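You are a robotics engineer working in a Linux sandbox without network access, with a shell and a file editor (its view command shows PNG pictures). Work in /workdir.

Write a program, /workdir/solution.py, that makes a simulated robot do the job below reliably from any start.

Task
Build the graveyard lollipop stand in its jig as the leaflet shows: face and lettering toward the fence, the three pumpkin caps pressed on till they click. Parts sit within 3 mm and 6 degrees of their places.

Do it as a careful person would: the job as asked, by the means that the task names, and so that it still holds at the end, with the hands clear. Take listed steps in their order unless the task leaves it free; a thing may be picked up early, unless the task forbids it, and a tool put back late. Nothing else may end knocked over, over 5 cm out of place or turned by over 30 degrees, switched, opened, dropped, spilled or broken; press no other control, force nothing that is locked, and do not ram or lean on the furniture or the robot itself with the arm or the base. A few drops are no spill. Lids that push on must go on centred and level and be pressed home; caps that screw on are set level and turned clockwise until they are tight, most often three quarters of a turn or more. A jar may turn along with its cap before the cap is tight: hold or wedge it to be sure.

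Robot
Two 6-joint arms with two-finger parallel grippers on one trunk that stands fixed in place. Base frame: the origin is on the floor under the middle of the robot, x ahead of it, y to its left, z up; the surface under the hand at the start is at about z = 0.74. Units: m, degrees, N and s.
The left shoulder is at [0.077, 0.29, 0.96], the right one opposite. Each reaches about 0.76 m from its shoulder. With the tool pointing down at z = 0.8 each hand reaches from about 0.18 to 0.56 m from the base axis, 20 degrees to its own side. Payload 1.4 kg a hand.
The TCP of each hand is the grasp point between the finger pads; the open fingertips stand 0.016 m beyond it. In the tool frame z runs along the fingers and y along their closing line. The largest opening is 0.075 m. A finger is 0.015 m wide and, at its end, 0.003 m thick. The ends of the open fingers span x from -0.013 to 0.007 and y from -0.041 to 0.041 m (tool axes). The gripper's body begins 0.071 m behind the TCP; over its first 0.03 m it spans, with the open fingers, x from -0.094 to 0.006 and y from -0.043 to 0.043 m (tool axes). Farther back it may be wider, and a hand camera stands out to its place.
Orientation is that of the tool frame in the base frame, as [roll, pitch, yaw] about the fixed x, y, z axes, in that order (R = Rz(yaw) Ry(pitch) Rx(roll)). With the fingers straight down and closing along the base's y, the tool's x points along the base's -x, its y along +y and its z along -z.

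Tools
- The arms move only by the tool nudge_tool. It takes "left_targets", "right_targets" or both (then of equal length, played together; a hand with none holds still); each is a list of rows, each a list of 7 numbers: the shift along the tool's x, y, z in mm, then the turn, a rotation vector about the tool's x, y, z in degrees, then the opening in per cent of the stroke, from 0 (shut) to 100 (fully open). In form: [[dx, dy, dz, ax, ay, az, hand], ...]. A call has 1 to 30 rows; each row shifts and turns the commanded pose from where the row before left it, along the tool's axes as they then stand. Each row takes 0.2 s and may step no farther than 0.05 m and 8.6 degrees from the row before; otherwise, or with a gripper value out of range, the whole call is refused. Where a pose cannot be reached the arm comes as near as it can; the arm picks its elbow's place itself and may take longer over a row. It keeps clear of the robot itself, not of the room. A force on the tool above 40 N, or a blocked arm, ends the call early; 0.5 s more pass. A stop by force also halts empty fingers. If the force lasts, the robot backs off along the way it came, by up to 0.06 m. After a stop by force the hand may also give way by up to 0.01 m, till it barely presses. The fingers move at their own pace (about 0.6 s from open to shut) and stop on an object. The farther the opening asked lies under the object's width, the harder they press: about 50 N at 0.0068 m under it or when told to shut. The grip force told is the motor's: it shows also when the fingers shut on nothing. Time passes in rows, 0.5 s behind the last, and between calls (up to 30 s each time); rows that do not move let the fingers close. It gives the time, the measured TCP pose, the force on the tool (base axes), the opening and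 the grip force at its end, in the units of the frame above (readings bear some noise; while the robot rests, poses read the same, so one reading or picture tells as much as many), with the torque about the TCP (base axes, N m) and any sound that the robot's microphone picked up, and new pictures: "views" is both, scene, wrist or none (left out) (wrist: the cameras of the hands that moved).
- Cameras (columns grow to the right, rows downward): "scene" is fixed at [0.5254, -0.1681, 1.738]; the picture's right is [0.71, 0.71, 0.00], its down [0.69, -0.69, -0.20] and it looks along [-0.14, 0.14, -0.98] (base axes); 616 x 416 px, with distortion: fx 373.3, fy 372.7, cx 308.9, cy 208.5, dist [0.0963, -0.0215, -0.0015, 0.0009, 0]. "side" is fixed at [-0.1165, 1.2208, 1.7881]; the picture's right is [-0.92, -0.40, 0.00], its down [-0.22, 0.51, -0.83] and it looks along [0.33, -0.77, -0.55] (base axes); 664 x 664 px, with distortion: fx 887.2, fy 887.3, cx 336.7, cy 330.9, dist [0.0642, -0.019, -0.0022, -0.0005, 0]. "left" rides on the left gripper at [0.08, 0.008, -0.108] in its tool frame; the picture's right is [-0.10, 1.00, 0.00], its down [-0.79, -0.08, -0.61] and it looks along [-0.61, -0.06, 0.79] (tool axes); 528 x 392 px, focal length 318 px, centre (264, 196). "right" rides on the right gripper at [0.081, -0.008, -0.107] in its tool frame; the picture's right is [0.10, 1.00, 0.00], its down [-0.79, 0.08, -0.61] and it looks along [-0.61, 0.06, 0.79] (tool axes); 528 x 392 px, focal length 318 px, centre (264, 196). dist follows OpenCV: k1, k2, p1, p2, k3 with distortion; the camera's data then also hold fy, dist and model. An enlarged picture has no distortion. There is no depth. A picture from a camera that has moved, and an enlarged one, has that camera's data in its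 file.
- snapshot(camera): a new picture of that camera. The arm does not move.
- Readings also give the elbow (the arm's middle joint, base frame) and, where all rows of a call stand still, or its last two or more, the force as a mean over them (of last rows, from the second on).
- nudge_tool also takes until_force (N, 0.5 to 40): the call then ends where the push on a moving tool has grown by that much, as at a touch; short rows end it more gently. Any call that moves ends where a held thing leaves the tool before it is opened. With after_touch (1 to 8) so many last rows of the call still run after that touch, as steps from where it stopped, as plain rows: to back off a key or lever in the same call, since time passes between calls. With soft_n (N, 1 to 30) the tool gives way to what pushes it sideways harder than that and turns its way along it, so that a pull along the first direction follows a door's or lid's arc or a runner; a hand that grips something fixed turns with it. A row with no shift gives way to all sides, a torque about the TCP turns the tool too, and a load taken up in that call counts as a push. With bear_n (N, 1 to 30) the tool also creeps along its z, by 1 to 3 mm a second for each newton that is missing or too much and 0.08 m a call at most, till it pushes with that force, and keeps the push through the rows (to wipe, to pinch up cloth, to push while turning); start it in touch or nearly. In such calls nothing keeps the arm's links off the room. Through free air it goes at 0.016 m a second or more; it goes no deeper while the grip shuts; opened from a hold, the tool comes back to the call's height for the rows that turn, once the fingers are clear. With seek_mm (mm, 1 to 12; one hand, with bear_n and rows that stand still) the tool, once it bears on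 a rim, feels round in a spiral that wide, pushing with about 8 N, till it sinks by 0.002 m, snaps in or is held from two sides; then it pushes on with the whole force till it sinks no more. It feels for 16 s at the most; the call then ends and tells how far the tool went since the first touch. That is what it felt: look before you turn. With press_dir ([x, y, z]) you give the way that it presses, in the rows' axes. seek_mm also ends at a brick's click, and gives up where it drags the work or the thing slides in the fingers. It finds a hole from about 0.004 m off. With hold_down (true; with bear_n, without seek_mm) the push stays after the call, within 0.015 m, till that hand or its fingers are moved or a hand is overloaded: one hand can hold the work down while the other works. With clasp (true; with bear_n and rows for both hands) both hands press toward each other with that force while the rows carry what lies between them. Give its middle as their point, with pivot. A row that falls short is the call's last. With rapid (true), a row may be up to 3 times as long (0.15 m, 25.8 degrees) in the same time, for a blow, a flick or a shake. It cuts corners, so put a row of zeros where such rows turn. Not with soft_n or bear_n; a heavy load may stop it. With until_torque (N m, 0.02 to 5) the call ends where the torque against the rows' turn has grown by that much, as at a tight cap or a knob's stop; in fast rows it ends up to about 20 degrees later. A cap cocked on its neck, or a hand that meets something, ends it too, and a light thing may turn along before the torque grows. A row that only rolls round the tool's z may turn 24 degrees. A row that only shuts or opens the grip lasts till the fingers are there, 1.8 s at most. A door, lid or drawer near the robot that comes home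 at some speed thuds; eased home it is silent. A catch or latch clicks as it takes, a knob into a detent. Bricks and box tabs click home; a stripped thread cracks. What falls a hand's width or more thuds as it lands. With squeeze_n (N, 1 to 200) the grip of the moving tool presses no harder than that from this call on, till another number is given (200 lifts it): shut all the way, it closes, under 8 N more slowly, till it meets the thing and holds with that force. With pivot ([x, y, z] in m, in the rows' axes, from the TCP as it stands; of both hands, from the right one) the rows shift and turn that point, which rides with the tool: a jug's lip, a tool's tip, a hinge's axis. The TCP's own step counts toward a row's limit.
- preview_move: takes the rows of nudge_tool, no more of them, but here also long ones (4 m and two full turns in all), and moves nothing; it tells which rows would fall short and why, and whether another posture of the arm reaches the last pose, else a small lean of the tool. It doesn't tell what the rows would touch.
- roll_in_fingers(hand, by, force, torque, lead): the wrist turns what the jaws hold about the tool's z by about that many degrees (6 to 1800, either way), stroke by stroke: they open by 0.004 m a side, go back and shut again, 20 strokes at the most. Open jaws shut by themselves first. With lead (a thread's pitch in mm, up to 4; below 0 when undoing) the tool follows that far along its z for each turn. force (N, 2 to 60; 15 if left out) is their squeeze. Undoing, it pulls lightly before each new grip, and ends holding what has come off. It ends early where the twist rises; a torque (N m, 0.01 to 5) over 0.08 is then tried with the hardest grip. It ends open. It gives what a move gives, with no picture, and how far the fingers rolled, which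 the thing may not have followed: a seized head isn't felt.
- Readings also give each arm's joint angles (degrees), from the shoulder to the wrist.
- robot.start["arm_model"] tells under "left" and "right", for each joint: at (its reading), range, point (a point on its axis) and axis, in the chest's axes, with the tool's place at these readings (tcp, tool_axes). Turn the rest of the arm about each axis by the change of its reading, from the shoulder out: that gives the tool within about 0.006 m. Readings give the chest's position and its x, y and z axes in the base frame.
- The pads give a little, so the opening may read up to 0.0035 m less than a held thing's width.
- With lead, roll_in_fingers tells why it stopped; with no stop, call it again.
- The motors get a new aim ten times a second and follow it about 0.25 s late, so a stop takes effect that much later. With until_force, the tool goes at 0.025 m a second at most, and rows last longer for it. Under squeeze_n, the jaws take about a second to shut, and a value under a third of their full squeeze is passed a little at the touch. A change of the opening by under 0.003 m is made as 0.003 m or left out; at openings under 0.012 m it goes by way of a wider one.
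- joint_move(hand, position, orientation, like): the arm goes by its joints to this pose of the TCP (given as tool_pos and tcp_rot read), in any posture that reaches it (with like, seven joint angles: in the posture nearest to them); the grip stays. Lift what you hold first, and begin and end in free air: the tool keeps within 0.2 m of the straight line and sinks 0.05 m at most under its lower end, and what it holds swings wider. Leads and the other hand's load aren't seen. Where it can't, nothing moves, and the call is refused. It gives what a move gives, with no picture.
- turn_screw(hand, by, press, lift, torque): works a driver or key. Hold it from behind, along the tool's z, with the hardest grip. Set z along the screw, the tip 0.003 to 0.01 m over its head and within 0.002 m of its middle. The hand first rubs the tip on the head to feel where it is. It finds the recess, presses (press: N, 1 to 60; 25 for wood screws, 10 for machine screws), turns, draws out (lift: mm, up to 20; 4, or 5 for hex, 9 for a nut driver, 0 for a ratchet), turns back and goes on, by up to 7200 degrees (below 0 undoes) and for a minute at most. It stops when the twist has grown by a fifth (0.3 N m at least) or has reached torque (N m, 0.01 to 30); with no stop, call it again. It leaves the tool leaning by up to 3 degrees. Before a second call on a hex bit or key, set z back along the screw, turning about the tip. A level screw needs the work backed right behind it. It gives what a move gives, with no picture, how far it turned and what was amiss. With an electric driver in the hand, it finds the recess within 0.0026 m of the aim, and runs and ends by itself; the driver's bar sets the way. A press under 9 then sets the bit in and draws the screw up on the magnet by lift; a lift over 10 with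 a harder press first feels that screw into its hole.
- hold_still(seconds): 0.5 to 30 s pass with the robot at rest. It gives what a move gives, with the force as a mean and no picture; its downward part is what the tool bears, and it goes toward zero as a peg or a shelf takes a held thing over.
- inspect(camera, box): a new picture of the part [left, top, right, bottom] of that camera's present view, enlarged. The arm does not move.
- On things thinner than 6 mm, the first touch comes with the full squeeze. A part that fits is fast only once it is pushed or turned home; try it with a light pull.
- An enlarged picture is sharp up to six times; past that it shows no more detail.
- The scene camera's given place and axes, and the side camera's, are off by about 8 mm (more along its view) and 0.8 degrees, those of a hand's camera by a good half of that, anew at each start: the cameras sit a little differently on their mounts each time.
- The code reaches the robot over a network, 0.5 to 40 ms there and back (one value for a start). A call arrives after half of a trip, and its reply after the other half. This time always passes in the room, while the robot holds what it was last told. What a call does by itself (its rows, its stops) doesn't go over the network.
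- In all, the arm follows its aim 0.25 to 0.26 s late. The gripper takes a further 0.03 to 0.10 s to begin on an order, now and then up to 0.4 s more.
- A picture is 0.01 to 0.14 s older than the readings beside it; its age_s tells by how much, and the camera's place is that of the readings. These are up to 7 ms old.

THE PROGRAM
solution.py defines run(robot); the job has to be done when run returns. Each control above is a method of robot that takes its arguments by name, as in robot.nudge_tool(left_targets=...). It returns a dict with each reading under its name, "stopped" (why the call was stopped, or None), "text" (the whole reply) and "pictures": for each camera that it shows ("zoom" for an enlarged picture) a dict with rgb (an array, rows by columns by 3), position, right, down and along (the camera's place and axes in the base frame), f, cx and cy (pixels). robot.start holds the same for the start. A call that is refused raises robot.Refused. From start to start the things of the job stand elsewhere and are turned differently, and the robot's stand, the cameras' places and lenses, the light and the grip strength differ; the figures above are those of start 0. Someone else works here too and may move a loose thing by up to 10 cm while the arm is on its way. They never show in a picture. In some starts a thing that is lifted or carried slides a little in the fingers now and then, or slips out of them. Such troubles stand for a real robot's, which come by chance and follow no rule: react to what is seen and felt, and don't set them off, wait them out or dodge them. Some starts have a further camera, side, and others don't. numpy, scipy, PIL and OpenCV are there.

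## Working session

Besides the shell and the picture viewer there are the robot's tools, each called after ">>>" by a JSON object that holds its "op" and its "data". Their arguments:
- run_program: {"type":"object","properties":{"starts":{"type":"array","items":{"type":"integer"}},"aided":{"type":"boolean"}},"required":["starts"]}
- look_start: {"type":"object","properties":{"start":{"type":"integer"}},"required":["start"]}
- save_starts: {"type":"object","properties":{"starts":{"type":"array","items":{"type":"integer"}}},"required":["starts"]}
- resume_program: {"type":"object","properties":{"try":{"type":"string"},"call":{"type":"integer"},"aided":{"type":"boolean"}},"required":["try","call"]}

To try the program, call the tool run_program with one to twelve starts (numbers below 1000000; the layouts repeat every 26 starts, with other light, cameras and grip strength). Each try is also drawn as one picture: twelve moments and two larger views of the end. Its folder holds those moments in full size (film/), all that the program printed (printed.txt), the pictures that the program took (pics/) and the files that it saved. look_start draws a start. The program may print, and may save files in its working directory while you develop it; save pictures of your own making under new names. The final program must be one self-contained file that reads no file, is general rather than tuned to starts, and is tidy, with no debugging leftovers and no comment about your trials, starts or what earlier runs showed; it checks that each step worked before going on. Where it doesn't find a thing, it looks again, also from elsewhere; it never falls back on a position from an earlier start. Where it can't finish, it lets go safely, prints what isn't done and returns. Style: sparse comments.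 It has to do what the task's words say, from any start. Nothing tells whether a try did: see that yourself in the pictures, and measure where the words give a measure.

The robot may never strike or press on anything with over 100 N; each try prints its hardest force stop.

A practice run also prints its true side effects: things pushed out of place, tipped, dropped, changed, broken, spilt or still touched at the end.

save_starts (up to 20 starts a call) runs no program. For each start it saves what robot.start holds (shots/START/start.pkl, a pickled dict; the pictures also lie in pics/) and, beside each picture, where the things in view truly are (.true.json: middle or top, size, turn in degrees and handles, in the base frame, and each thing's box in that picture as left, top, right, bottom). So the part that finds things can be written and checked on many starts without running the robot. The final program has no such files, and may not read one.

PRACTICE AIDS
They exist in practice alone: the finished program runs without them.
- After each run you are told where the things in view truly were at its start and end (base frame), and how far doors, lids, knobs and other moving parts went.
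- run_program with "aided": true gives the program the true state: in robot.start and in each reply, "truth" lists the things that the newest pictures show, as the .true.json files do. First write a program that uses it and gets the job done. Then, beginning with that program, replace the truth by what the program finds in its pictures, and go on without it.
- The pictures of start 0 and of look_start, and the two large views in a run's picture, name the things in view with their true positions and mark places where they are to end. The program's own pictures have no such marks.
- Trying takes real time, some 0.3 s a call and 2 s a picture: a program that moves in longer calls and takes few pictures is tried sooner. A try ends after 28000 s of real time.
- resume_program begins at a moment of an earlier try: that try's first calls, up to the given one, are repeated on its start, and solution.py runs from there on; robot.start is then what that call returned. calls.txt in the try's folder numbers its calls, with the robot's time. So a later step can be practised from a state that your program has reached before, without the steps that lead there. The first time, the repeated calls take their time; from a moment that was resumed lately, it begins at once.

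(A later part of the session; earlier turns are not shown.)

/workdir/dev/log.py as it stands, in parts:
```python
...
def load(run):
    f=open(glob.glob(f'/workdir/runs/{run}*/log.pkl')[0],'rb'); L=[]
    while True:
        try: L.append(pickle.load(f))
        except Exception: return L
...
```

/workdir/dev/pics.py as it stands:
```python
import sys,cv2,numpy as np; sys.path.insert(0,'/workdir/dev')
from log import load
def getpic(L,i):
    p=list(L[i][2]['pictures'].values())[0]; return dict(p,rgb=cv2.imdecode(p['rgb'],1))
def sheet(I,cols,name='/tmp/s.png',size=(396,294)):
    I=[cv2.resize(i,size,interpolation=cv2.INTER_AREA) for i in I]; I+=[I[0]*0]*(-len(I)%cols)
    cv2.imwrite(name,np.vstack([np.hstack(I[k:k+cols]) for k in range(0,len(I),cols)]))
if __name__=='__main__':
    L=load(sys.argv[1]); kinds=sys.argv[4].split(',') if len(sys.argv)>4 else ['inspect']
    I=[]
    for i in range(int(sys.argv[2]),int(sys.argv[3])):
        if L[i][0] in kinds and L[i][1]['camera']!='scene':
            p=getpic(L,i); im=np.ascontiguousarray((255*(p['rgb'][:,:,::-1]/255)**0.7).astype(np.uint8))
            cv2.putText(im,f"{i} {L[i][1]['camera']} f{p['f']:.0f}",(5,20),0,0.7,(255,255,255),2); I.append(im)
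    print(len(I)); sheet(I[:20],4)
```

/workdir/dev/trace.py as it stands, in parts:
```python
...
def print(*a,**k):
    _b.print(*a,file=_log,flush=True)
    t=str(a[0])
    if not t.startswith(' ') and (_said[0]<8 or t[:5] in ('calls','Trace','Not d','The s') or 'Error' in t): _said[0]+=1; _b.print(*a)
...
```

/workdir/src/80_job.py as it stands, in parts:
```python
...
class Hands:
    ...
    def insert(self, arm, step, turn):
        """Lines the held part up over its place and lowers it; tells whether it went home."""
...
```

```bash
cd /workdir; cat src/65_survey.py; cat dev/trace.py dev/harness.py dev/resume.py; cat dev/brief.sh dev/show.sh
```

```text
# ------------------------------------------------------------------ survey

BENCH = (-0.37, 0.24), (-0.42, 0.37)
UPRIGHT, ON_BACK, ON_FRONT = np.eye(4), ry(90), ry(-90)

# Per kind: its most telling material, how high that sits on it (mm), and the ways in which it comes to rest.
LOOKS = {
    'pegged': ('bark', 35, [UPRIGHT, ON_BACK]), 'forked': ('bark', 90, [UPRIGHT, ON_BACK]),
    'ghost': ('white', 40, [UPRIGHT, ON_BACK, ON_FRONT]), 'cross': ('stone', 49, [UPRIGHT, ON_BACK]),
    'round': ('stone', 30, [UPRIGHT, ON_BACK]), 'pointed': ('stone', 30, [UPRIGHT, ON_BACK]),
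    'post': ('black', 11, [UPRIGHT, ON_BACK]), 'rail': ('black', 4.5, [UPRIGHT, ON_BACK]),
    'cap': ('orange', 9, [UPRIGHT, ON_BACK, ry(145)]), 'leaflet': ('paper', 20, [ry(28.7)]),
    'rack': ('pine', 0, [UPRIGHT]), 'tray': ('pine', 0, [UPRIGHT]),
    **{colour: (colour, 90, [ry(83)]) for colour in STICK_HOLES},
}


def mosaic(robot, wide, X, zoom=3):
    """One sharp picture, pieced together from enlargements, of the part of the scene view that shows the points X."""
    uv = wide.project(X)
    uv = uv[wide.shows(uv, 0)]
    low, high = np.floor(uv.min(0)), np.ceil(uv.max(0))
    size = tuple(int(v) for v in zoom * (high - low))
    f, centre = zoom * wide.f, zoom * (wide.centre - low)

    def paste(picture, canvas):
        k = f / picture['f']
        corner = centre - 0.5 - k * (np.array([picture['cx'], picture['cy']]) - 0.5)
        return cv2.warpAffine(picture['rgb'], np.c_[k * np.eye(2), corner], size, canvas, cv2.INTER_LINEAR,
                              cv2.BORDER_TRANSPARENT)

    canvas = paste(wide.picture, np.zeros((*size[::-1], 3), np.uint8))
    tile = wide.size / zoom
    rows = np.floor((uv[:, 1] - low[1]) / (tile[1] - 6))
    for row in np.unique(rows):
        u = uv[rows == row, 0]
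        for left in np.arange(u.min(), u.max() + 1, tile[0] - 6):
            corner = np.clip((left - 3, low[1] + row * (tile[1] - 6) - 3), 0, wide.size - tile)
            box = [int(v) for v in (*corner, *(corner + tile))]
            canvas = paste(robot.inspect(camera='scene', box=box)['pictures']['zoom'], canvas)
    return View({'rgb': canvas, 'f': f, 'cx': centre[0], 'cy': centre[1]}, wide.eye)


def anchor(kind):
    return np.array([0, 0, LOOKS[kind][1] * MM])


def rested(kind, turn):
    """The pose, so turned, in which a thing stands on the level zero with its anchor over the origin."""
    pose = turn @ frame(None, -anchor(kind))
    return shift(z=-apply(pose, np.vstack(SHAPES[kind].corners))[:, 2].min()) @ pose


def ground_level(X, supports, inset=0.0):
    """Height of the bench, or of the flat-topped things on it, under the points."""
    level = np.full(X.shape[:-1], TABLE_Z)
    for thing in supports:
        over = (np.abs(apply(inv(thing.pose), X)[..., :2]) < thing.shape.high[:2] - inset).all(-1)
        level[over] = np.maximum(level[over], thing.pose[2, 3])
    return level


def draped(kind, pose, supports):
    """A lying pose, tilted onto whatever it would cut through."""
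    a, b = grid(np.arange(-40, 41, 4), np.arange(-40, 41, 4))
    about = frame(None, apply(pose, anchor(kind)))
    poses = about @ rx(a) @ ry(b) @ inv(about) @ pose
    X = apply(poses, SKINS[kind][::2])
    lift = (ground_level(X, supports, 0.002) - X[..., 2]).max(1)
    if pose[2, 2] > 0.7 or lift[len(a) // 2] < 0.003:
        return pose
    k = (lift + 0.1 * MM * np.hypot(a, b)).argmin()
    return shift(z=lift[k]) @ poses[k]


def likely_poses(thing, view, spots, blockers, turns, yaws=None, count=6):
    """The best few resting poses for a thing, by a sweep over the spots (points on what it may lie on)."""
    kind, shape, material = thing.kind, thing.shape, LOOKS[thing.kind][0]
    size = norm(np.vstack(shape.corners) - anchor(kind), axis=1).max()
    origin, found = view.eye.pose[:3, 3], []
    for turn in turns:
        rest = rested(kind, turn)
        X = spots + apply(rest, anchor(kind))
        uv = view.project(X)
        ij = np.clip(uv, 0, view.size - 1).astype(int)
        fitting = view.colour(material, 2)[ij[:, 1], ij[:, 0]] * view.shows(uv)
        keep = np.argsort(-fitting)[:6000]
        keep = keep[fitting[keep] > (0.25 if material != 'pine' else -1)]
        keep = keep[~hidden(origin, X[keep], [*blockers, *view.eye.blockers])]
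        cells = np.floor(spots[keep, :2] / 0.16) @ (1, 100)
        period = 360 / len(PINCHES[kind][1]) if kind in PINCHES and turn is UPRIGHT else 360
        for cell in np.unique(cells):
            at = spots[keep[cells == cell]]
            middle = at[norm(at - at.mean(0), axis=1).argmin()]
            blur = (3 if size < 0.04 else 6) * max(1, round(view.f * MM / norm(middle - origin)))
            for yaw in np.arange(0, period, max(5, 0.008 / size / DEG)) if yaws is None else yaws:
                outline = Outline(shape, frame(None, middle) @ rz(yaw) @ rest, view, (), 60, 300)
                if len(outline):
                    poses = frame(None, at) @ rz(yaw) @ rest
                    score = outline.score(poses, blur) / len(outline)
                    found += [(score[k], poses[k]) for k in np.argsort(-score)[:4]]
    best = []
    for _, pose in sorted(found, key=lambda entry: -entry[0])[:400]:
        corners = apply(pose, box_points(shape.low, shape.high))
        if all(norm(corners - other, axis=1).max() > 0.008 + size / 5 for _, other in best):
            best.append((pose, corners))
    return [pose for pose, _ in best[:count]]


def best_fit(thing, poses, views, blockers, mm=(3, 3, 1), degrees=(1.5, 1.5, 3)):
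    """The fit, begun at one of the poses, that agrees best with the views; None if there is no fair one."""
    spot, material = anchor(thing.kind), LOOKS[thing.kind][0]

    def fair(fit):
        taken = (shape.distance(apply(inv(pose) @ fit.pose, spot)[None], shape.materials == material)[0] < 1 * MM
                 for shape, pose in blockers)
        return fit.support > 0.5 and fit.points > 20 and not any(taken)

    def merit(fit):
        return fit.merit * (0.85 if thing.kind == 'cap' and not thing.handled and fit.pose[2, 2] < 0.9 else 1)

    fits = [Fit(thing.shape, Guess(pose, mm, degrees, frame(None, apply(pose, spot))), views, blockers) for pose in poses]
    return max(filter(fair, fits), key=merit, default=None)


class Survey:
    """Keeps track of the things on the bench with the scene camera."""

    AREAS = {'leaflet': ((0.06, 0.28), (-0.22, 0.22)), 'rack': ((-0.28, 0.14), (-0.38, -0.16)),
             'tray': ((-0.28, 0.18), (0.14, 0.36))}

    def __init__(self, rig, parts, camera, balance):
        self.rig, self.parts, self.camera, self.balance = rig, parts, camera, balance
        self.holders = {kind: Thing(kind) for kind in self.AREAS}
        self.blocks = Thing('blocks')
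        self.phantoms = []
        for part in parts:
            part.racked = part.kind in RACK_PLACES
        rig.things += [*self.holders.values(), self.blocks, *parts]

    def view(self):
        """The whole bench, with the camera's pose tied to the base."""
        rig = self.rig
        picture = straightened(rig.robot.snapshot(camera='scene')['pictures']['scene'])
        eye = Eye(Guess(self.camera, (3, 3, 8), 0.6), self.balance, rig.hands())
        view = mosaic(rig.robot, View(picture, eye), self.spots(*BENCH, 0.02))
        if sight(eye, rig.base.shape, rig.base.pose, [view], rig.blockers(rig.base)):
            self.camera = eye.pose
        return view

    def supports(self):
        return [thing for thing in self.rig.loose() if thing.kind in ('base', 'rack', 'tray')]

    def spots(self, xs, ys, step, supports=()):
        """A grid, given in the base's frame, on the bench and the supports."""
        x, y = grid(np.arange(*xs, step), np.arange(*ys, step))
        X = apply(self.rig.base.pose, np.c_[x, y, 0 * x])
        return np.c_[X[:, :2], ground_level(X, supports)]

    def confirm(self, thing, view):
        """Marks a thing as lost if the view shows that it has left its place."""
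        if not thing.lost:
            guess = Guess(thing.pose, 1.5, 1.0, frame(None, apply(thing.pose, thing.shape.middle)))
            fit = Fit(thing.shape, guess, [view], self.rig.blockers(thing))
            moved = norm(apply(fit.pose, thing.shape.middle) - guess.about[:3, 3]) > 0.005
            thing.lost = fit.points > 20 and (fit.support < 0.4 or moved)

    def find_holder(self, holder, view):
        racked = [part for part in self.parts if part.racked and holder.kind == 'rack']
        pieces = [(material, apply(pose, corners) / MM)
                  for shape, pose in [(holder.shape, np.eye(4))] + [(part.shape, RACK_PLACES[part.kind]) for part in racked]
                  for material, corners in zip(shape.materials, shape.corners)]
        loaded = Thing(holder.kind, shape=Shape(pieces, floor=-1)) if racked else holder
        blockers = self.rig.blockers(holder, *racked)
        poses = likely_poses(loaded, view, self.spots(*self.AREAS[holder.kind], 0.006), blockers, LOOKS[holder.kind][2],
                             np.arange(-36, 37, 3), 4)
        fit = best_fit(loaded, poses, [view], blockers, (3, 3, 0.5), (0.3, 0.3, 3))
        if fit:
            holder.put(fit.pose)
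            for part in racked:
                part.put(fit.pose @ RACK_PLACES[part.kind])
        elif holder.pose is not None:
            holder.lost = False

    def find(self, part, view):
        """Searches a view for a part."""
        spots, turns = self.spots(*BENCH, 0.003, self.supports()), LOOKS[part.kind][2]
        blocked = part.kind == 'rail' and not part.handled
        if blocked:
            spots[:, 2] = TABLE_Z - self.blocks.shape.low[2]
        blockers = self.rig.blockers(self.blocks)
        poses = likely_poses(part, view, spots, blockers, turns[:1] if part.kind in ('cap', 'rail') else turns)
        poses = [draped(part.kind, pose, self.supports()) for pose in poses
                 if all(kind != part.kind or norm(apply(pose, anchor(kind)) - at) > 0.01 for kind, at in self.phantoms)]
        fit = best_fit(part, poses, [view], blockers)
        self.trace(part, fit)
        if fit and fit.merit > 0.42:
            part.put(fit.pose)
            part.racked = False
            if blocked:
                self.blocks.put(fit.pose)

    def trace(self, *what):
        pass

    def update(self, view, wanted):
        """Checks the holders and the wanted parts, and searches for those that are not where they were."""
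        for thing in [*self.holders.values(), *wanted]:
            self.confirm(thing, view)
        racked = [part for part in wanted if part.racked]
        self.holders['rack'].lost |= bool(racked) and all(part.lost for part in racked)
        for holder in self.holders.values():
            if holder.lost:
                self.find_holder(holder, view)
                for part in racked:
                    self.confirm(part, view)
        for part in sorted(wanted, key=lambda part: -part.shape.radius):
            if part.lost:
                self.find(part, view)


import builtins as _b, pickle as _pk, time as _tm
_log=open('trace.txt','w'); _said=[0]
def print(*a,**k):
    _b.print(*a,file=_log,flush=True)
    t=str(a[0])
    if not t.startswith(' ') and (_said[0]<8 or t[:5] in ('calls','Trace','Not d','The s') or 'Error' in t): _said[0]+=1; _b.print(*a)
def mmdeg(M): return twist(M)*np.repeat([1000,57.3],3)
_Fit=Fit; _nfit=[0]; _quiet=[0]
def overlay(view,shape,pose,blockers):
    im=np.ascontiguousarray((255*(view.raw[:,:,::-1]/255)**0.7).astype(np.uint8))
    o=Outline(shape,pose,view,blockers,200)
    for uv,k in zip(o.uv,o.kind): cv2.circle(im,(int((uv[0]-.5)*16),int((uv[1]-.5)*16)),10,[(255,255,0),(255,0,255),(0,255,255)][k],-1,cv2.LINE_AA,4)
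    return cv2.resize(im,(528,392))
class Fit(_Fit):
    def __init__(s,shape,guess,views,blockers=(),start=None):
        _Fit.__init__(s,shape,guess,views,blockers,start)
        if _quiet[0]: return
        _nfit[0]+=1
        kind=[k for k,v in SHAPES.items() if v is shape]+['?']
        if kind[0]!='base' or s.points and (s.support<0.7 or s.points<150):
            print(f'      fit {_nfit[0]} {kind[0]} sup {s.support:.2f}/{s.weakest:.2f} n {s.points} z {s.z.round(1)} sd {s.guess.spread(s.pose[:3,3])*1000:.2f}')
            if s.support>0.45 and kind[0]!='base':
              with open('edges.pkl','ab') as f:
                for v in views:
                    pose=v.eye.pose@inv(s.eyes[v.eye])@s.pose; o=Outline(shape,pose,v,blockers,300)
                    if len(o) and v.f>600:
                        off,st=o.match(12); L=inv(pose)@v.eye.pose; ray=np.c_[(o.uv+off[:,None]*o.normal-v.centre)/v.f,np.ones(len(o))]@L[:3,:3].T
                        inn=sample(v.logs,(o.uv+(off-5*np.where(o.kind==MARK,-1,1))[:,None]*o.normal)[None])[0]
                        _pk.dump((kind[0],_nfit[0],o.X,o.kind,o.material,L[:3,3],unit(ray),st,inn,s.guess.spread(s.pose[:3,3])),f)
            I=[overlay(v,shape,v.eye.pose@inv(s.eyes[v.eye])@s.pose,blockers) for v in views[-6:]]
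            I+=[I[0]*0]*(len(I)%2)
            cv2.imwrite(f'fit_{_nfit[0]:03d}_{kind[0]}.jpg',np.hstack([np.vstack(I[k:k+2]) for k in range(0,len(I),2)]),[cv2.IMWRITE_JPEG_QUALITY,80])
def _trace(self,tag,a,pose,goal,arm):
    if tag=='result': M=inv(goal)@pose; print(f'    result {a*1000:.1f}',(M[:3,3]*1000).round(1),f'lean {M[0,2]*57.3:.1f} {M[1,2]*57.3:.1f} yaw {heading(M):.0f}'); return
    print(f'    {tag}',np.round(np.array(a)*(1 if tag=='push' else 1000),1),mmdeg(inv(goal)@pose).round(1) if tag!='push' else (arm.pose[:3,3]*1000).round(1),'F',arm.force,'w',round(arm.width*1000,1),'CLICK' if self.rig.clicked else '')
Hands.trace=_trace
Survey.trace=lambda s,p,f: print('    find',p.kind,f and (round(f.merit,2),(apply(inv(s.rig.base.pose)@f.pose,anchor(p.kind))*1000).round(),round(angle(f.pose[:3,2],UP))))
def _wrap(cls,name,show):
    f=getattr(cls,name)
    def g(self,*a,**k):
        print(f'  [{self.rig.robot.n}] {name}',show(self,*a,**k)); return f(self,*a,**k)
    setattr(cls,name,g)
def _desc(pose,g): return f"tilt {angle((pose@g)[:3,2],-UP):.0f} at {(apply(g,[0,0,0.007])*1000).round()}"
_wrap(Hands,'pick',lambda s,part,g,*a:f'{g.arm.hand} {part.kind} w{g.width*1000:.0f} play {g.play*1000:.0f} '+_desc(part.pose,g.pose))
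_wrap(Hands,'hand_over',lambda s,g,p:f'to {g.arm.hand} w{g.width*1000:.0f} '+_desc(np.eye(4),g.pose)+f' gap {hands_gap(s.rig.other(g.arm).hold(),g)*1000:.1f}')
_wrap(Hands,'insert',lambda s,arm,st,t:f'{arm.hand} '+_desc(st.goal(s.rig.base.pose),inv(arm.grip)))
_wrap(Hands,'let_go',lambda s,arm,*o:f'{arm.hand} w {arm.width*1000:.1f} F {arm.force}')
_wrap(Hands,'examine',lambda s,p,*a:f'{p.kind} {(apply(inv(s.rig.base.pose)@p.pose,anchor(p.kind))*1000).round()} tilt {angle(p.pose[:3,2],UP):.0f}')
for _n in ('set_down','present'): _wrap(Hands,_n,lambda s,arm,p:arm.hand)
for _n in ('seek','reseat','review','recover','confirm'): _wrap(Job,_n,lambda s,*a:'')
_upd=Survey.update
def _update(s,view,wanted):
    _quiet[0]=1; _upd(s,view,wanted); _quiet[0]=0
    im=np.ascontiguousarray(view.raw[:,:,::-1])
    for t in s.rig.loose():
        if t.kind in SHAPES:
            for uv in Outline(t.shape,t.pose,view,s.rig.blockers(t),60).uv: cv2.circle(im,(int(uv[0]),int(uv[1])),1,(255,255,0),-1)
    cv2.imwrite(f'survey_{s.rig.robot.n:04d}.jpg',im,[cv2.IMWRITE_JPEG_QUALITY,80])
    print(f'  [{s.rig.robot.n}] survey lost:',[t.kind for t in s.rig.things if t.lost])
Survey.update=_update
def _begin(s,step):
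    k=s.steps.index(step); print(' STEP',k,step.kind); checkpoint(s,k)
Job.begin=_begin
_work=Job.work
def _w(s): checkpoint(s,'w'); _work(s)
Job.work=_w
import pickle as _pk, time as _tm, traceback as _tb
CAP=2600
class Logged:
    def __init__(s,robot):
        s._r=robot; s.start=robot.start; s.Refused=robot.Refused; s.n=0; s.f=open('log.pkl','wb'); s.t0=_tm.time(); s.wait=0; s.put('start',{},robot.start)
    def put(s,name,kw,r):
        r=dict(r)
        if r.get('pictures'): r['pictures']={k:dict(p,rgb=cv2.imencode('.jpg',p['rgb'],[cv2.IMWRITE_JPEG_QUALITY,97])[1]) for k,p in r['pictures'].items()}
        _pk.dump((name,kw,r),s.f); s.f.flush()
    def __getattr__(s,name):
        def call(**kw):
            if s.n>CAP: raise SystemError('call cap')
            t=_tm.time(); r=getattr(s._r,name)(**kw); s.wait+=_tm.time()-t; s.n+=1; s.put(name,kw,r); s.last=r; return r
        return call
class _P(_pk.Pickler):
    def persistent_id(s,o):
        if isinstance(o,Logged): return ('robot',)
        if isinstance(o,Shape):
            for k,v in SHAPES.items():
                if v is o: return ('shape',k)
        if isinstance(o,type) and globals().get(o.__name__) is o: return ('class',o.__name__)
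class _U(_pk.Unpickler):
    def persistent_load(s,p): return s.robot if p[0]=='robot' else SHAPES[p[1]] if p[0]=='shape' else globals()[p[1]]
def checkpoint(job,tag):
    with open(f'state_{tag}.pkl','wb') as f: _P(f).dump((job.rig.robot.n,job))
    print(f'  checkpoint {tag} call {job.rig.robot.n}')
def restore(robot,run,tag):
    import glob
    u=_U(open(glob.glob(f'/workdir/runs/{run}*/state_{tag}.pkl')[0],'rb')); u.robot=robot; n,job=u.load()
    if robot is not None:
        robot.n=n; was=[a.reading for a in job.rig.arms]; job.rig.note(robot.start); print('restored',[round(norm((a.reading-w)[:3,3])*1000,2) for a,w in zip(job.rig.arms,was)])
    return job
_run=run
def run(robot):
    np.set_printoptions(precision=3,suppress=True,linewidth=200)
    L=Logged(robot)
    try: _run(L)
    except Exception: print('Traceback',_tb.format_exc()[-350:])
    print('calls',L.n,'real',round(_tm.time()-L.t0),'in calls',round(L.wait))


def prepare(robot, steps):
    run,tag,stop=open('/workdir/dev/resume.txt').read().split()
    job=restore(robot,run,tag); steps[:]=job.steps; begin=job.begin
    def b(step):
        if job.steps.index(step)>=int(stop): raise Trouble('stop')
        begin(step)
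    Job.begin=lambda s,step:b(step)
    return job
#!/bin/bash
# brief.sh run fromRegex toRegex : compact trace
/workdir/dev/show.sh $1 1 9000 "fit .*base|find |survey|checkpoint|let_go|shut|push|${4:-xxx}" | awk -v a="$2" -v b="$3" '$0~a{p=1} p&&$0~b{exit} p' | sed 's/F \[[^]]*\]//; s/ z \[.*//; s/hover \[[^]]*\]/hov/' | cut -c1-100 | awk '/ fit /{printf "%s:%s%s ",$2,substr($3,1,2),substr($5,2,3); next} {print}'
#!/bin/bash
# show.sh run [from] [to] [exclude regex]
cut -c1-170 /workdir/runs/$1*/trace.txt | grep -vE "${4:-fit .* base}" | sed 's/  */ /g; s/\[ /[/g; s/ \]/]/g' | sed -n "${2:-1},${3:-200}p"
```

```bash
cd /workdir; cat src/30_vision.py; dev/brief.sh 032_start14 "STEP 12" "ZZZ" | head -60; ls runs/032_start14 | grep -v fit_ | head -50
```

```text
# ------------------------------------------------------------------ vision

# Per material: log(r/g), log(b/g), their tolerances, and the range of log brightness.
COLOURS = {
    'green': (-0.39, -0.68, 0.14, 0.25, 3.0, 5.3),
    'bark': (0.31, -0.54, 0.14, 0.22, 2.0, 3.9),
    'white': (0.03, -0.33, 0.11, 0.17, 3.8, 6.0),
    'stone': (0.02, -0.30, 0.10, 0.16, 3.2, 4.9),
    'stick': (0.02, -0.35, 0.10, 0.17, 3.7, 6.0),
    'wood': (0.19, -0.64, 0.13, 0.20, 3.1, 5.3),
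    'pine': (0.09, -0.55, 0.09, 0.14, 3.8, 5.4),
    'paper': (-0.03, -0.30, 0.08, 0.12, 4.1, 6.0),
    'black': (0.08, -0.31, 0.18, 0.20, 0.0, 4.0),
    'orange': (0.66, -1.16, 0.17, 0.30, 3.0, 5.0),
    'yellow': (0.28, -1.70, 0.15, 0.45, 3.2, 5.2),
    'purple': (0.73, 0.35, 0.30, 0.40, 2.6, 4.8),
    'red': (1.30, -0.60, 0.38, 0.32, 2.6, 4.8),
}
BASE_RGB = np.array([62.0, 97.0, 46.0])


def likeness(logs, material):
    red, blue, red_tol, blue_tol, dark, bright = COLOURS[material]
    r, g, b = logs[..., 0], logs[..., 1], logs[..., 2]
    level = (r + g + b) / 3
    off = (np.maximum(dark - level, 0) + np.maximum(level - bright, 0)) / 0.15
    return np.exp(-0.5 * (((r - g - red) / red_tol) ** 2 + ((b - g - blue) / blue_tol) ** 2 + off ** 2))


def sample(image, uv):
    uv = (uv - 0.5).astype(np.float32)
    return cv2.remap(image, uv[..., 0], uv[..., 1], cv2.INTER_LINEAR, borderMode=cv2.BORDER_REPLICATE)


class Eye:
    """A camera at one moment; all its pictures share the pose and the hands that stood in its way."""

    def __init__(self, guess, balance=1.0, blockers=()):
        self.guess, self.balance, self.blockers = guess, balance, list(blockers)

    @property
    def pose(self):
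        return self.guess.pose


class View:
    def __init__(self, picture, eye):
        self.eye, self.f = eye, picture['f']
        self.centre = np.array([picture['cx'], picture['cy']])
        self.size = np.array(picture['rgb'].shape[1::-1])
        self.picture, self.raw = picture, picture['rgb']
        self.rgb = cv2.GaussianBlur((self.raw * eye.balance).astype(np.float32), (0, 0), 0.8)
        self.logs = np.log(self.rgb + 8)
        self.maps = {}

    def pixels(self, local):
        return self.centre + self.f * local[..., :2] / np.maximum(local[..., 2:], 1e-3)

    def project(self, X):
        return self.pixels(apply(inv(self.eye.pose), X))

    def ground(self, uv, z):
        """Where the rays through these pixels meet the level z."""
        ray = np.concatenate([(uv - self.centre) / self.f, np.ones(np.shape(uv)[:-1] + (1,))], -1)
        ray = ray @ self.eye.pose[:3, :3].T
        return self.eye.pose[:3, 3] + ray * (z - self.eye.pose[2, 3]) / ray[..., 2:]

    def shows(self, uv, margin=3):
        return ((uv > margin) & (uv < self.size - margin)).all(-1)

    def colour(self, material, blur=0):
        if (material, blur) not in self.maps:
            self.maps[material, blur] = (cv2.GaussianBlur(self.colour(material), (0, 0), blur) if blur
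                                         else likeness(self.logs, material))
        return self.maps[material, blur]

    def contrast(self, blur):
        """Edge strength in eight directions, widened by blur."""
        if blur not in self.maps:
            if blur:
                width = np.ones((2 * int(blur / 2) + 1,) * 2, np.uint8)
                layers = [cv2.GaussianBlur(cv2.dilate(m, width), (0, 0), 0.7 * blur) for m in self.contrast(0)]
            else:
                smooth = cv2.GaussianBlur(np.log(self.rgb + 20), (0, 0), 1.0)
                gx, gy = (cv2.Sobel(smooth, cv2.CV_32F, i, 1 - i) / 8 for i in (1, 0))
                xx, xy, yy = (gx * gx).sum(2), (gx * gy).sum(2), (gy * gy).sum(2)
                power = xx + yy + 1e-9
                layers = []
                for a in np.arange(8) * np.pi / 8:
                    share = (xx * np.cos(a) ** 2 + xy * np.sin(2 * a) + yy * np.sin(a) ** 2) / power
                    layers.append((share ** 6 * power / (power + 0.06 ** 2)).astype(np.float32))
            self.maps[blur] = np.array(layers)
        return self.maps[blur]


def hidden(origin, X, blockers):
    """Which of the points X lie behind one of the (shape, pose) blockers."""
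    out = np.zeros(len(X), bool)
    length = norm(X - origin, axis=1)
    rays = unit(X - origin)
    for shape, pose in blockers:
        to = apply(pose, shape.middle) - origin
        near = ~out & (norm(np.cross(rays, to), axis=1) < shape.radius) & (norm(to) - shape.radius < length)
        if near.any():
            depth = shape.cast(apply(inv(pose), origin), rays[near] @ pose[:3, :3])[0]
            out[near] = depth < length[near] - 1.5 * MM
    return out


RIM, FOLD, MARK = range(3)


class Outline:
    """Points along the edges that a shape shows in a view, with normals that point outward."""

    def __init__(self, shape, pose, view, blockers=(), count=350, margin=-3):
        local = inv(view.eye.pose) @ pose
        origin = inv(local)[:3, 3]
        E, marks = shape.edges, shape.marks
        front1, front2 = (((origin - E[:, :3]) * E[:, k:k + 3]).sum(1) > 0 for k in (6, 9))
        E = E[(front1 != front2) | (front1 & ((E[:, 6:9] * E[:, 9:12]).sum(1) < 0.5))]
        marks = marks[(unit(origin - marks[:, :3]) * marks[:, 6:]).sum(1) > 0.15]
        a, b = np.vstack([E[:, :3], marks[:, :3]]), np.vstack([E[:, 3:6], marks[:, 3:6]])
        away = np.vstack([E[:, 6:9] + E[:, 9:12], np.cross(marks[:, 3:6] - marks[:, :3], marks[:, 6:])])
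        piece = np.r_[E[:, 12], np.full(len(marks), -1)].astype(int)

        ua, ub = view.pixels(apply(local, a)), view.pixels(apply(local, b))
        length = np.minimum(norm(ub - ua, axis=1), 3000)
        ends = np.cumsum(length)
        spots = np.arange(1.0, ends[-1], 2.0)
        k = np.searchsorted(ends, spots)
        X = b[k] + (a[k] - b[k]) * ((ends[k] - spots) / length[k])[:, None]
        Y = apply(local, X)
        keep = np.flatnonzero(view.shows(view.pixels(Y), -margin) & (Y[:, 2] > 0.03))
        stride = max(1, len(keep) // (2 * count))
        keep, self.spacing = keep[::stride], 2.0 * stride
        k, X, Y = k[keep], X[keep], Y[keep]
        side = unit(np.cross(X - origin, b[k] - a[k]))
        side *= np.where((side * away[k]).sum(1) < 0, -1, 1)[:, None]
        pixel = Y[:, 2:] / view.f

        mark = piece[k] < 0
        inner, inner_piece, inner_normal = shape.cast(origin, X - 0.02 * MM * side - origin)
        outer, outer_piece, outer_normal = shape.cast(origin, X + 0.3 * pixel * side - origin)
        seen = np.isfinite(inner) & ((inner_piece == piece[k]) | (inner > 1 - 0.5 * MM / Y[:, 2]))
        material = shape.materials[np.where(mark, inner_piece, piece[k])]
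        rim = ~np.isfinite(outer) | (shape.materials[outer_piece] != material)
        fold = (inner_normal * outer_normal).sum(1) < 0.6
        keep = np.flatnonzero(seen & (mark | rim | fold))
        keep = keep[~hidden(view.eye.pose[:3, 3], apply(pose, X[keep]), [*blockers, *view.eye.blockers])]
        self.X, self.material = X[keep], material[keep]
        self.kind = np.where(mark, MARK, np.where(rim, RIM, FOLD))[keep]
        self.uv = view.pixels(Y[keep])
        self.sharpness = 1 / pixel[keep, 0]
        self.normal = unit((side[keep] @ local[:3, :3].T)[:, :2])
        self.view = view

    def __len__(self):
        return len(self.X)

    def score(self, poses, blur):
        """How well the picture agrees with the outline at each pose, summed over its points."""
        view = self.view
        pick = np.arange(0, len(self), max(1, len(self) // 100))
        local = (inv(view.eye.pose) @ poses).astype(np.float32)
        uv = view.pixels(self.X[pick].astype(np.float32) @ local[:, :3, :3].transpose(0, 2, 1) + local[:, None, :3, 3])
        shown = view.shows(uv, 1)
        n = self.normal[pick]
        turn = np.round(np.arctan2(n[:, 1], n[:, 0]) * 8 / np.pi).astype(int) % 8
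        ij = np.clip(uv, 0, view.size - 1).astype(int)
        total = view.contrast(blur)[turn, ij[..., 1], ij[..., 0]]
        inward = -n * np.where(self.kind[pick] == MARK, -1, 1)[:, None] * (1.5 + blur)
        for material in set(self.material[pick]):
            of = self.material[pick] == material
            colour = view.colour(material, 0.6 * blur)
            total[:, of] += 0.7 * sample(colour, uv[:, of] + inward[of])
            total[:, of] -= 0.5 * sample(colour, uv[:, of] - inward[of]) * (self.kind[pick][of] != FOLD)
        return np.average(np.where(shown, total, 0.35), 1, np.where(self.kind[pick] == FOLD, 0.5, 1)) * len(self)

    def match(self, reach):
        """Offset along each normal to the likeliest edge within reach (pixels), and its strength."""
        view, gap = self.view, 8
        steps = np.arange(-2 * np.ceil(reach) - gap, 2 * np.ceil(reach) + gap + 1) / 2
        uv = self.uv[:, None] + steps[:, None] * self.normal[:, None]
        rgb = sample(view.rgb, uv)
        mid, inside, outside = slice(gap, -gap), slice(gap - 5, -gap - 5), slice(gap + 5, 5 - gap)
        rise = rgb[:, gap + 2:2 - gap] - rgb[:, gap - 2:-gap - 2]
        slope = norm(rise, axis=2)
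        level = norm(rise / (rgb[:, mid] + 20), axis=2)
        strength = level ** 2 / (level ** 2 + 0.13 ** 2)
        for material in set(self.material):
            of = self.material == material
            like = likeness(np.log(rgb[of] + 8), material)
            kind = self.kind[of, None]
            dark = np.where(rise[of, :, 1] > 0, 1.0, 0.6 if material == 'black' else 0.0)
            strength[of] *= np.where(kind == MARK, dark * (0.25 + 0.75 * like[:, outside]),
                                     np.where(kind == RIM, (0.4 + 0.6 * like[:, inside]) * (1 - 0.4 * like[:, outside]),
                                              0.6 * (0.3 + 0.7 * np.minimum(like[:, inside], like[:, outside]))))
        peak = np.zeros(slope.shape, bool)
        peak[:, 1:-1] = (slope[:, 1:-1] >= slope[:, :-2]) & (slope[:, 1:-1] > slope[:, 2:])
        strength *= peak & view.shows(uv[:, mid], 2) & (np.abs(steps[mid]) <= reach)
        j = np.clip((strength * np.exp(-(steps[mid] / reach) ** 2)).argmax(1), 1, slope.shape[1] - 2)
        i = np.arange(len(j))
        bend = np.minimum(slope[i, j - 1] - 2 * slope[i, j] + slope[i, j + 1], -1e-6)
        return steps[mid][j] + np.clip(0.25 * (slope[i, j - 1] - slope[i, j + 1]) / bend, -0.5, 0.5), strength[i, j]

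    def jacobian(self, pose):
        """Change of each point's place along its normal with a small motion of the shape."""
        X = apply(pose, self.X)
        eye = self.view.eye.pose
        Y = apply(inv(eye), X)
        g = np.c_[self.normal, -(self.normal * Y[:, :2]).sum(1) / Y[:, 2]] * self.view.f / Y[:, 2:] @ eye[:3, :3].T
        return np.c_[g, np.cross(X, g)]


def search(shape, guess, views, blockers=(), particles=1500):
    """Coarse match by annealed sampling; returns the best z of the guess."""
    outlines = [Outline(shape, guess.pose, view, blockers, 150, 60) for view in views]
    outlines = [o for o in outlines if len(o) > 5]
    if not outlines:
        return np.zeros(6)
    J = np.vstack([o.jacobian(guess.pose) for o in outlines]) @ guess.gain()
    seen = J.T @ J / len(J)
    blurs = [b for b in (12, 6, 3) if b < 0.8 * np.sqrt(np.trace(seen))] + [1.5]
    count = sum(map(len, outlines))
    z = 1.3 * RNG.standard_normal((particles, 6))
    z[0] = 0
    for blur in np.repeat(blurs, 3):
        poses = guess.at(z)
        score = sum(o.score(poses, blur) for o in outlines) / count - 0.004 * (z * z).sum(1)
        best = z[np.argsort(-score)[:particles // 40]]
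        jitter = np.linalg.cholesky(np.linalg.inv(seen / (0.5 * blur) ** 2 + 6 * np.eye(6)))
        steps = RNG.standard_normal((20 * len(best), 6)) @ jitter.T * RNG.uniform(0.3, 1.2, (20 * len(best), 1))
        z = np.vstack([best, np.repeat(best, 20, 0) + steps])
    return z[0]


class Fit:
    """Pose of a shape from picture edges.

    The poses of the eyes give way as far as they are uncertain, and each may see the shape a little swollen or shrunk.
    """

    def __init__(self, shape, guess, views, blockers=(), start=None):
        eyes = list(dict.fromkeys(view.eye for view in views))
        z = np.zeros((1 + len(eyes), 7))
        z[0, :6] = search(shape, guess, views, blockers) if start is None else start
        cov = np.eye(z.size)
        self.support, self.points, self.weakest = 0.0, 0, 0.0
        for reach in (7.0, 6.0, 5.0, 3.5, 2.5, 2.0):
            found = []
            for view in views:
                k = 1 + eyes.index(view.eye)
                pose = view.eye.pose @ inv(view.eye.guess.at(z[k, :6])) @ guess.at(z[0, :6])
                outline = Outline(shape, pose, view, blockers)
                if len(outline):
                    J, rough = outline.jacobian(pose), shape.rough * outline.sharpness
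                    A = np.zeros((len(J), *z.shape))
                    A[:, 0, :6], A[:, k, :6], A[:, k, 6] = J @ guess.gain(), -J @ view.eye.guess.gain(), rough
                    offset, strength = outline.match(reach + rough.mean())
                    alike = np.maximum(0.006 * outline.sharpness / outline.spacing, 1)
                    found.append((A.reshape(len(J), -1), offset - rough * z[k, 6], strength, rough, alike,
                                  np.where(outline.kind == FOLD, 0, k)))
            if not found:
                self.support, self.points, self.weakest = 0.0, 0, 0.0
                break
            A, offset, strength, rough, alike, seer = map(np.concatenate, zip(*found))
            step = np.zeros(z.size)
            for scale in np.geomspace(reach / 2, max(0.6, reach / 5), 6):
                weight = strength / (1 + (offset - A @ step) ** 2 / (scale ** 2 + rough ** 2)) ** 2
                weight /= (1 + scale) ** 2 + alike * rough ** 2
                cov = np.linalg.inv(A.T @ (A * weight[:, None]) + np.eye(z.size))
                step = cov @ (A.T @ (weight * offset) - z.ravel())
            z += step.reshape(z.shape)
            agree = (np.abs(offset - A @ step) < np.hypot(1.3, rough)) * np.minimum(strength / 0.3, 1)
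            agreeing, points = np.bincount(seer, agree, len(z))[1:], np.bincount(seer, None, len(z))[1:]
            self.points = int(points.sum())
            self.support = agreeing.sum() / max(self.points, 1)
            self.weakest = ((agreeing + 30 * self.support) / (points + 30)).min()
        z = z[:, :6]
        self.z = z[0]
        self.eyes = {eye: eye.guess.at(moved) for eye, moved in zip(eyes, z[1:])}
        self.guess = guess.narrowed(z[0], cov[:6, :6])
        self.pose = self.guess.pose
        self.seen = shape, views, blockers

    def seen_by(self, view):
        """The pose as it appears to the view's eye."""
        return view.eye.pose @ inv(self.eyes[view.eye]) @ self.pose

    def merit(self):
        """The support, weighted by how well edges and colours agree."""
        shape, views, blockers = self.seen
        outlines = [Outline(shape, self.seen_by(view), view, blockers) for view in views]
        total = sum(o.score(self.seen_by(o.view)[None], 1.5)[0] for o in outlines if len(o))
        return self.support * total / (sum(map(len, outlines)) + 10)


def sight(eye, shape, pose, views, blockers=(), least=0.55):
    """Corrects the eye's pose by a shape of known pose. Returns the fit, or None if it is poor."""
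    prior = eye.guess
    stand_in = Guess(pose, about=prior.about)
    stand_in.root = prior.root
    eye.guess = Guess(prior.pose)
    fit = Fit(shape, stand_in, views, blockers)
    if fit.support < least or fit.points < 100:
        eye.guess = prior
        return None
    eye.guess = Guess(pose @ inv(fit.pose) @ prior.pose, about=prior.about)
    eye.guess.root = fit.guess.root
    return fit


 STEP 12 rail
 [1550] review 
355:pe.75  result 0.5 [0.4 0.5 0.1] lean -0.1 -0.1 yaw 1
356:fo.84  result 1.0 [1.4 -0.6 0.1] lean -0.5 0.1 yaw 0
357:ye.96  result 2.9 [0.2 0.7 0.4] lean 1.5 -3.5 yaw -29
358:pu.98  result 3.0 [0.7 0.2 0.4] lean -3.6 -1.9 yaw 30
359:re.94  result 2.8 [-0.5 0.3 0.2] lean 3.5 0.3 yaw 30
360:gh.70  result 0.5 [0.5 0.5 -0.3] lean -0.1 -0.7 yaw -0
361:ro.95  result 0.3 [-0. 0.3 -0.2] lean 0.0 0.1 yaw 0
362:po.93  result 0.3 [-0. 0.1 0.3] lean -0.1 0.1 yaw -0
363:cr.79  result 0.3 [-0.1 0.2 -0.] lean -0.1 0.0 yaw -0
364:po.90  result 0.3 [0.1 0.3 -0.] lean -0.1 -0.1 yaw 15
365:po.89  result 0.5 [0.4 0.3 0.] lean -0.1 0.1 yaw 15
366:po.91  result 0.2 [0.2 0. -0.1] lean -0.1 0.1 yaw 120
 [1584] confirm 
 [1584] examine purple [45. 71. 70.] tilt 4
367:pu.96  result 4.1 [-0.6 0.9 0.8] lean -3.7 -2.0 yaw 30
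 [1602] examine purple [44. 72. 71.] tilt 4
369:pu.94  result 4.1 [-0.5 0.4 1.] lean -3.9 -1.6 yaw 30
 [1612] reseat 
 [1612] pick right purple w26 play 14 tilt 50 at [-0. 0. 90.]
370:pu.97 371:pu.95  lower -5.0 [-0.8 -0.3 -1.2 0.2 -0.1 -0.4]  w 25.6 
374:pu.96  plumb [-0.1 -0.1 0.5] [0.2 -0.4 0.5 -0.2 -0.1 29.9]  w 25.6 
377:pu.97  result 2.0 [-0.3 0.1 0.4] lean -0.9 -2.0 yaw 30
 [1655] examine rail [-123. -15. -12.] tilt 1
379:ra.95 380:ra.84 381:ra.92 382:ra.89 383:ra.94  result 81.7 [-70.5 -13.2 -38.9] lean -0.1 -0.1 yaw -5
 [1664] pick right rail w20 play 14 tilt 30 at [-0. 0. 5.]
384:ra.00 385:ra.97  [1676] insert right tilt 30 at [0. 1. 6.]
rail: the right arm was stopped: stopped in row 5 (right hand): the held thing left the tool; the co
 [1677] recover 
 [1689] examine rail [-84. 7. -23.] tilt 1
387:ra.96 388:ra.86 389:ra.78 390:ra.64 391:ra.75  result 56.0 [-35.1 6.6 -43.6] lean 9.7 -0.3 yaw 179
 stretched 16.0
rail: no way to take the rail
 [1699] recover 
 [1708] examine rail [-86. 7. -17.] tilt 10
393:ra.99 394:ra.79 395:ra.77 396:ra.70 397:ra.38  result 54.6 [-36.4 6.2 -40.9] lean 9.4 0.0 yaw 179
 stretched 16.0
rail: no way to take the rail
 [1717] recover 
 [1726] examine rail [-88. 6. -14.] tilt 9
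399:ra.99 400:ra.71 401:ra.47 402:ra.89 403:ra.48  result 53.8 [-36. 6.1 -40.1] lean 9.4 0.0 yaw 179
 stretched 16.0
rail: no way to take the rail
 [1736] recover 
 [1745] examine rail [-87. 6. -14.] tilt 9
405:ra.98 406:ra.77 407:ra.76 408:ra.51 409:ra.76  result 53.9 [-36.1 6.3 -40.2] lean 10.2 -0.1 yaw 179
 stretched 16.0
rail: no way to take the rail
 [1754] recover 
 [1763] examine rail [-87. 6. -14.] tilt 10
411:ra.99 412:ra.79 413:ra.91 414:ra.53 415:ra.80  result 53.5 [-36.1 6.3 -39.6] lean 9.6 0.1 yaw 179
 stretched 16.0
rail: no way to take the rail
 [1772] recover 
 [1781] examine rail [-87. 6. -13.] tilt 10
417:ra.98 418:ra.97 419:ra.93 420:ra.49 421:ra.50  result 54.1 [-36.2 7.2 -40.1] lean 9.0 -0.1 yaw 179
 stretched 16.0
rail: no way to take the rail
 [1788] recover 
calls.txt
edges.pkl
film
film.png
log.pkl
pics
printed.txt
solution.py
state_0.pkl
state_1.pkl
state_10.pkl
state_11.pkl
state_12.pkl
state_2.pkl
state_3.pkl
state_4.pkl
state_5.pkl
state_6.pkl
state_7.pkl
state_8.pkl
state_9.pkl
state_w.pkl
survey_0096.jpg
survey_0102.jpg
survey_0168.jpg
survey_0296.jpg
survey_0399.jpg
survey_0476.jpg
survey_0537.jpg
survey_0600.jpg
survey_0689.jpg
survey_0826.jpg
survey_0887.jpg
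survey_0949.jpg
survey_0968.jpg
survey_1033.jpg
survey_1177.jpg
survey_1245.jpg
survey_1328.jpg
survey_1395.jpg
survey_1462.jpg
survey_1602.jpg
survey_1655.jpg
survey_1689.jpg
survey_1708.jpg
survey_1726.jpg
survey_1745.jpg
survey_1763.jpg
survey_1781.jpg
survey_1797.jpg
```

```bash
cd /workdir; python3 dev/log.py 032_start14 1668 1680; cat dev/log.py; cat runs/032_start14/printed.txt | tail -30; python3 dev/pics.py 032_start14 1668 1700 snapshot
```

```text
1668 inspect {'camera': 'right', 'box': [159, 0, 482, 239]}
1669 right 3 pos [ 0.48  -0.117  0.805] q [ 19.  39.   0.  94.  30.  64. -66.] F [-0.8, -0.4, -0.7] w 0.033  
1670 right 15 pos [ 0.48  -0.104  0.784] q [ 21.  42.   0.  95.  26.  65. -64.] F [-0.2, -0.6, 0.6] w 0.033  
1671 right 12 pos [ 0.48  -0.103  0.785] q [ 21.  42.   0.  94.  26.  65. -64.] F [-0.2, 0.2, -0.6] w 0.033  
1672 right 11 pos [ 0.48  -0.094  0.767] q [ 22.  45.   0.  94.  23.  65. -63.] F [0.0, 0.8, -0.4] w 0.033  
1673 right 9 pos [ 0.482 -0.092  0.769] q [ 22.  45.   0.  94.  23.  65. -63.] F [0.5, -0.4, 0.0] w 0.033  
1674 right 3 pos [ 0.481 -0.093  0.768] q [ 22.  45.   0.  94.  24.  65. -63.] F [-0.3, 0.4, -0.6] w 0.0192  
1675 hold_still {'seconds': 0.5}
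1676 right 13 pos [ 0.479 -0.094  0.789] q [ 22.  42.   0.  93.  27.  65. -63.] F [0.8, -0.1, -0.1] w 0.0192  
1677 right 22 pos [ 0.492 -0.059  0.865] q [ 25.  41.   0.  77.  44.  66. -60.] F [-1.5, -0.6, -0.9] w 0.0 stopped in row 5 (right hand): the held thing left the tool; the commanded pose is now the measured one 
1678 hold_still {'seconds': 0.5}
1679 right 9 pos [ 0.492 -0.059  0.863] q [ 25.  41.   0.  77.  43.  66. -60.] F [-0.6, 0.2, 0.4] w 0.0  
import pickle,sys,glob,numpy as np
np.set_printoptions(precision=3,suppress=True,linewidth=200)
def load(run):
    f=open(glob.glob(f'/workdir/runs/{run}*/log.pkl')[0],'rb'); L=[]
    while True:
        try: L.append(pickle.load(f))
        except Exception: return L
if __name__=='__main__':
    L=load(sys.argv[1]); a,b=int(sys.argv[2]),int(sys.argv[3])
    for i,(n,kw,r) in list(enumerate(L))[a:b]:
        h=[x for x in ('left','right') if x+'_targets' in kw]
        if n!='nudge_tool': print(i,n,{k:v for k,v in kw.items()}); continue
        h=h[0]; print(i,h,len(kw[h+'_targets']),'pos',np.array(r[h+'_tool_pos']),'q',np.array(r[h+'_joint angles']).round(),'F',r[h+'_ft_force'],'w',r[h+'_grip_width'],r['stopped'] or '',r.get('heard') or '')
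        if len(sys.argv)>4: print('   ',r['text'][:int(sys.argv[4])])
round: no proper hold of the round
rail: the right arm was stopped: stopped in row 5 (right hand): the held thing left the tool; the commanded pose is now the measured one
rail: no way to take the rail
rail: no way to take the rail
rail: no way to take the rail
rail: no way to take the rail
rail: no way to take the rail
rail: no way to take the rail
Not done: rail, cap, cap, cap
calls 1916 real 3732 in calls 2968
2
```

View /tmp/s.png

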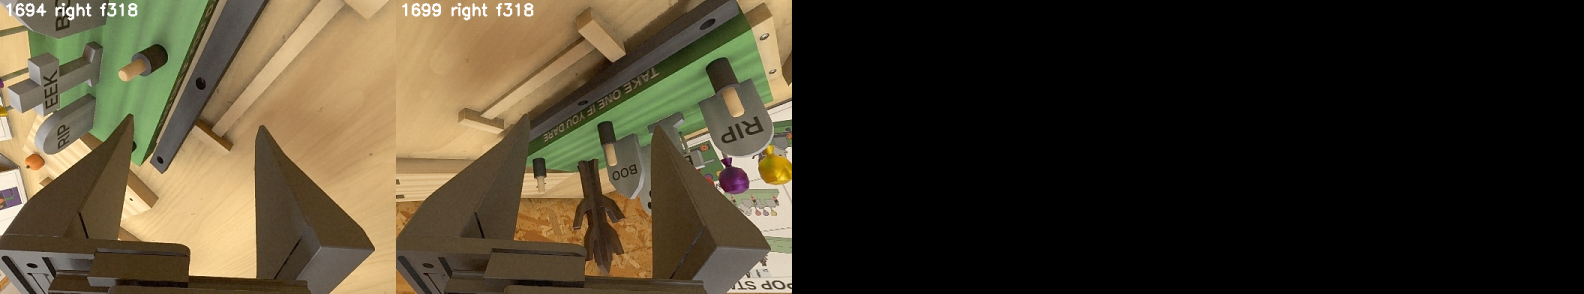

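```bash
cd /workdir; ls runs/032_start14/pics | tail -8; ls runs/032_start14/film; python3 - <<'E'
import sys; sys.path.insert(0,'dev')
from log import load
import cv2, numpy as np
L=load('032_start14')
ims=[]
for i in range(1689,1730):
    n,kw,r=L[i]
    if n in('snapshot','inspect') and kw['camera']!='scene':
        p=list(r['pictures'].values())[0]; im=cv2.imdecode(p['rgb'],1)[:,:,::-1].copy(); cv2.putText(im,str(i),(5,20),0,0.7,(255,255,255),2); ims.append(im)
print(len(ims))
ims=ims[:6]
cv2.imwrite('/tmp/s.png',np.vstack([np.hstack(ims[:3]),np.hstack(ims[3:6])]))
E
```

```text
992_left.json
992_left.png
993_zoom.json
993_zoom.png
995_right.json
995_right.png
996_zoom.json
996_zoom.png
00_0s.png
01_201s.png
02_677s.png
03_966s.png
04_1662s.png
05_2160s.png
06_2566s.png
07_3109s.png
08_3416s.png
09_3511s.png
10_3607s.png
11_3705s.png
6
```

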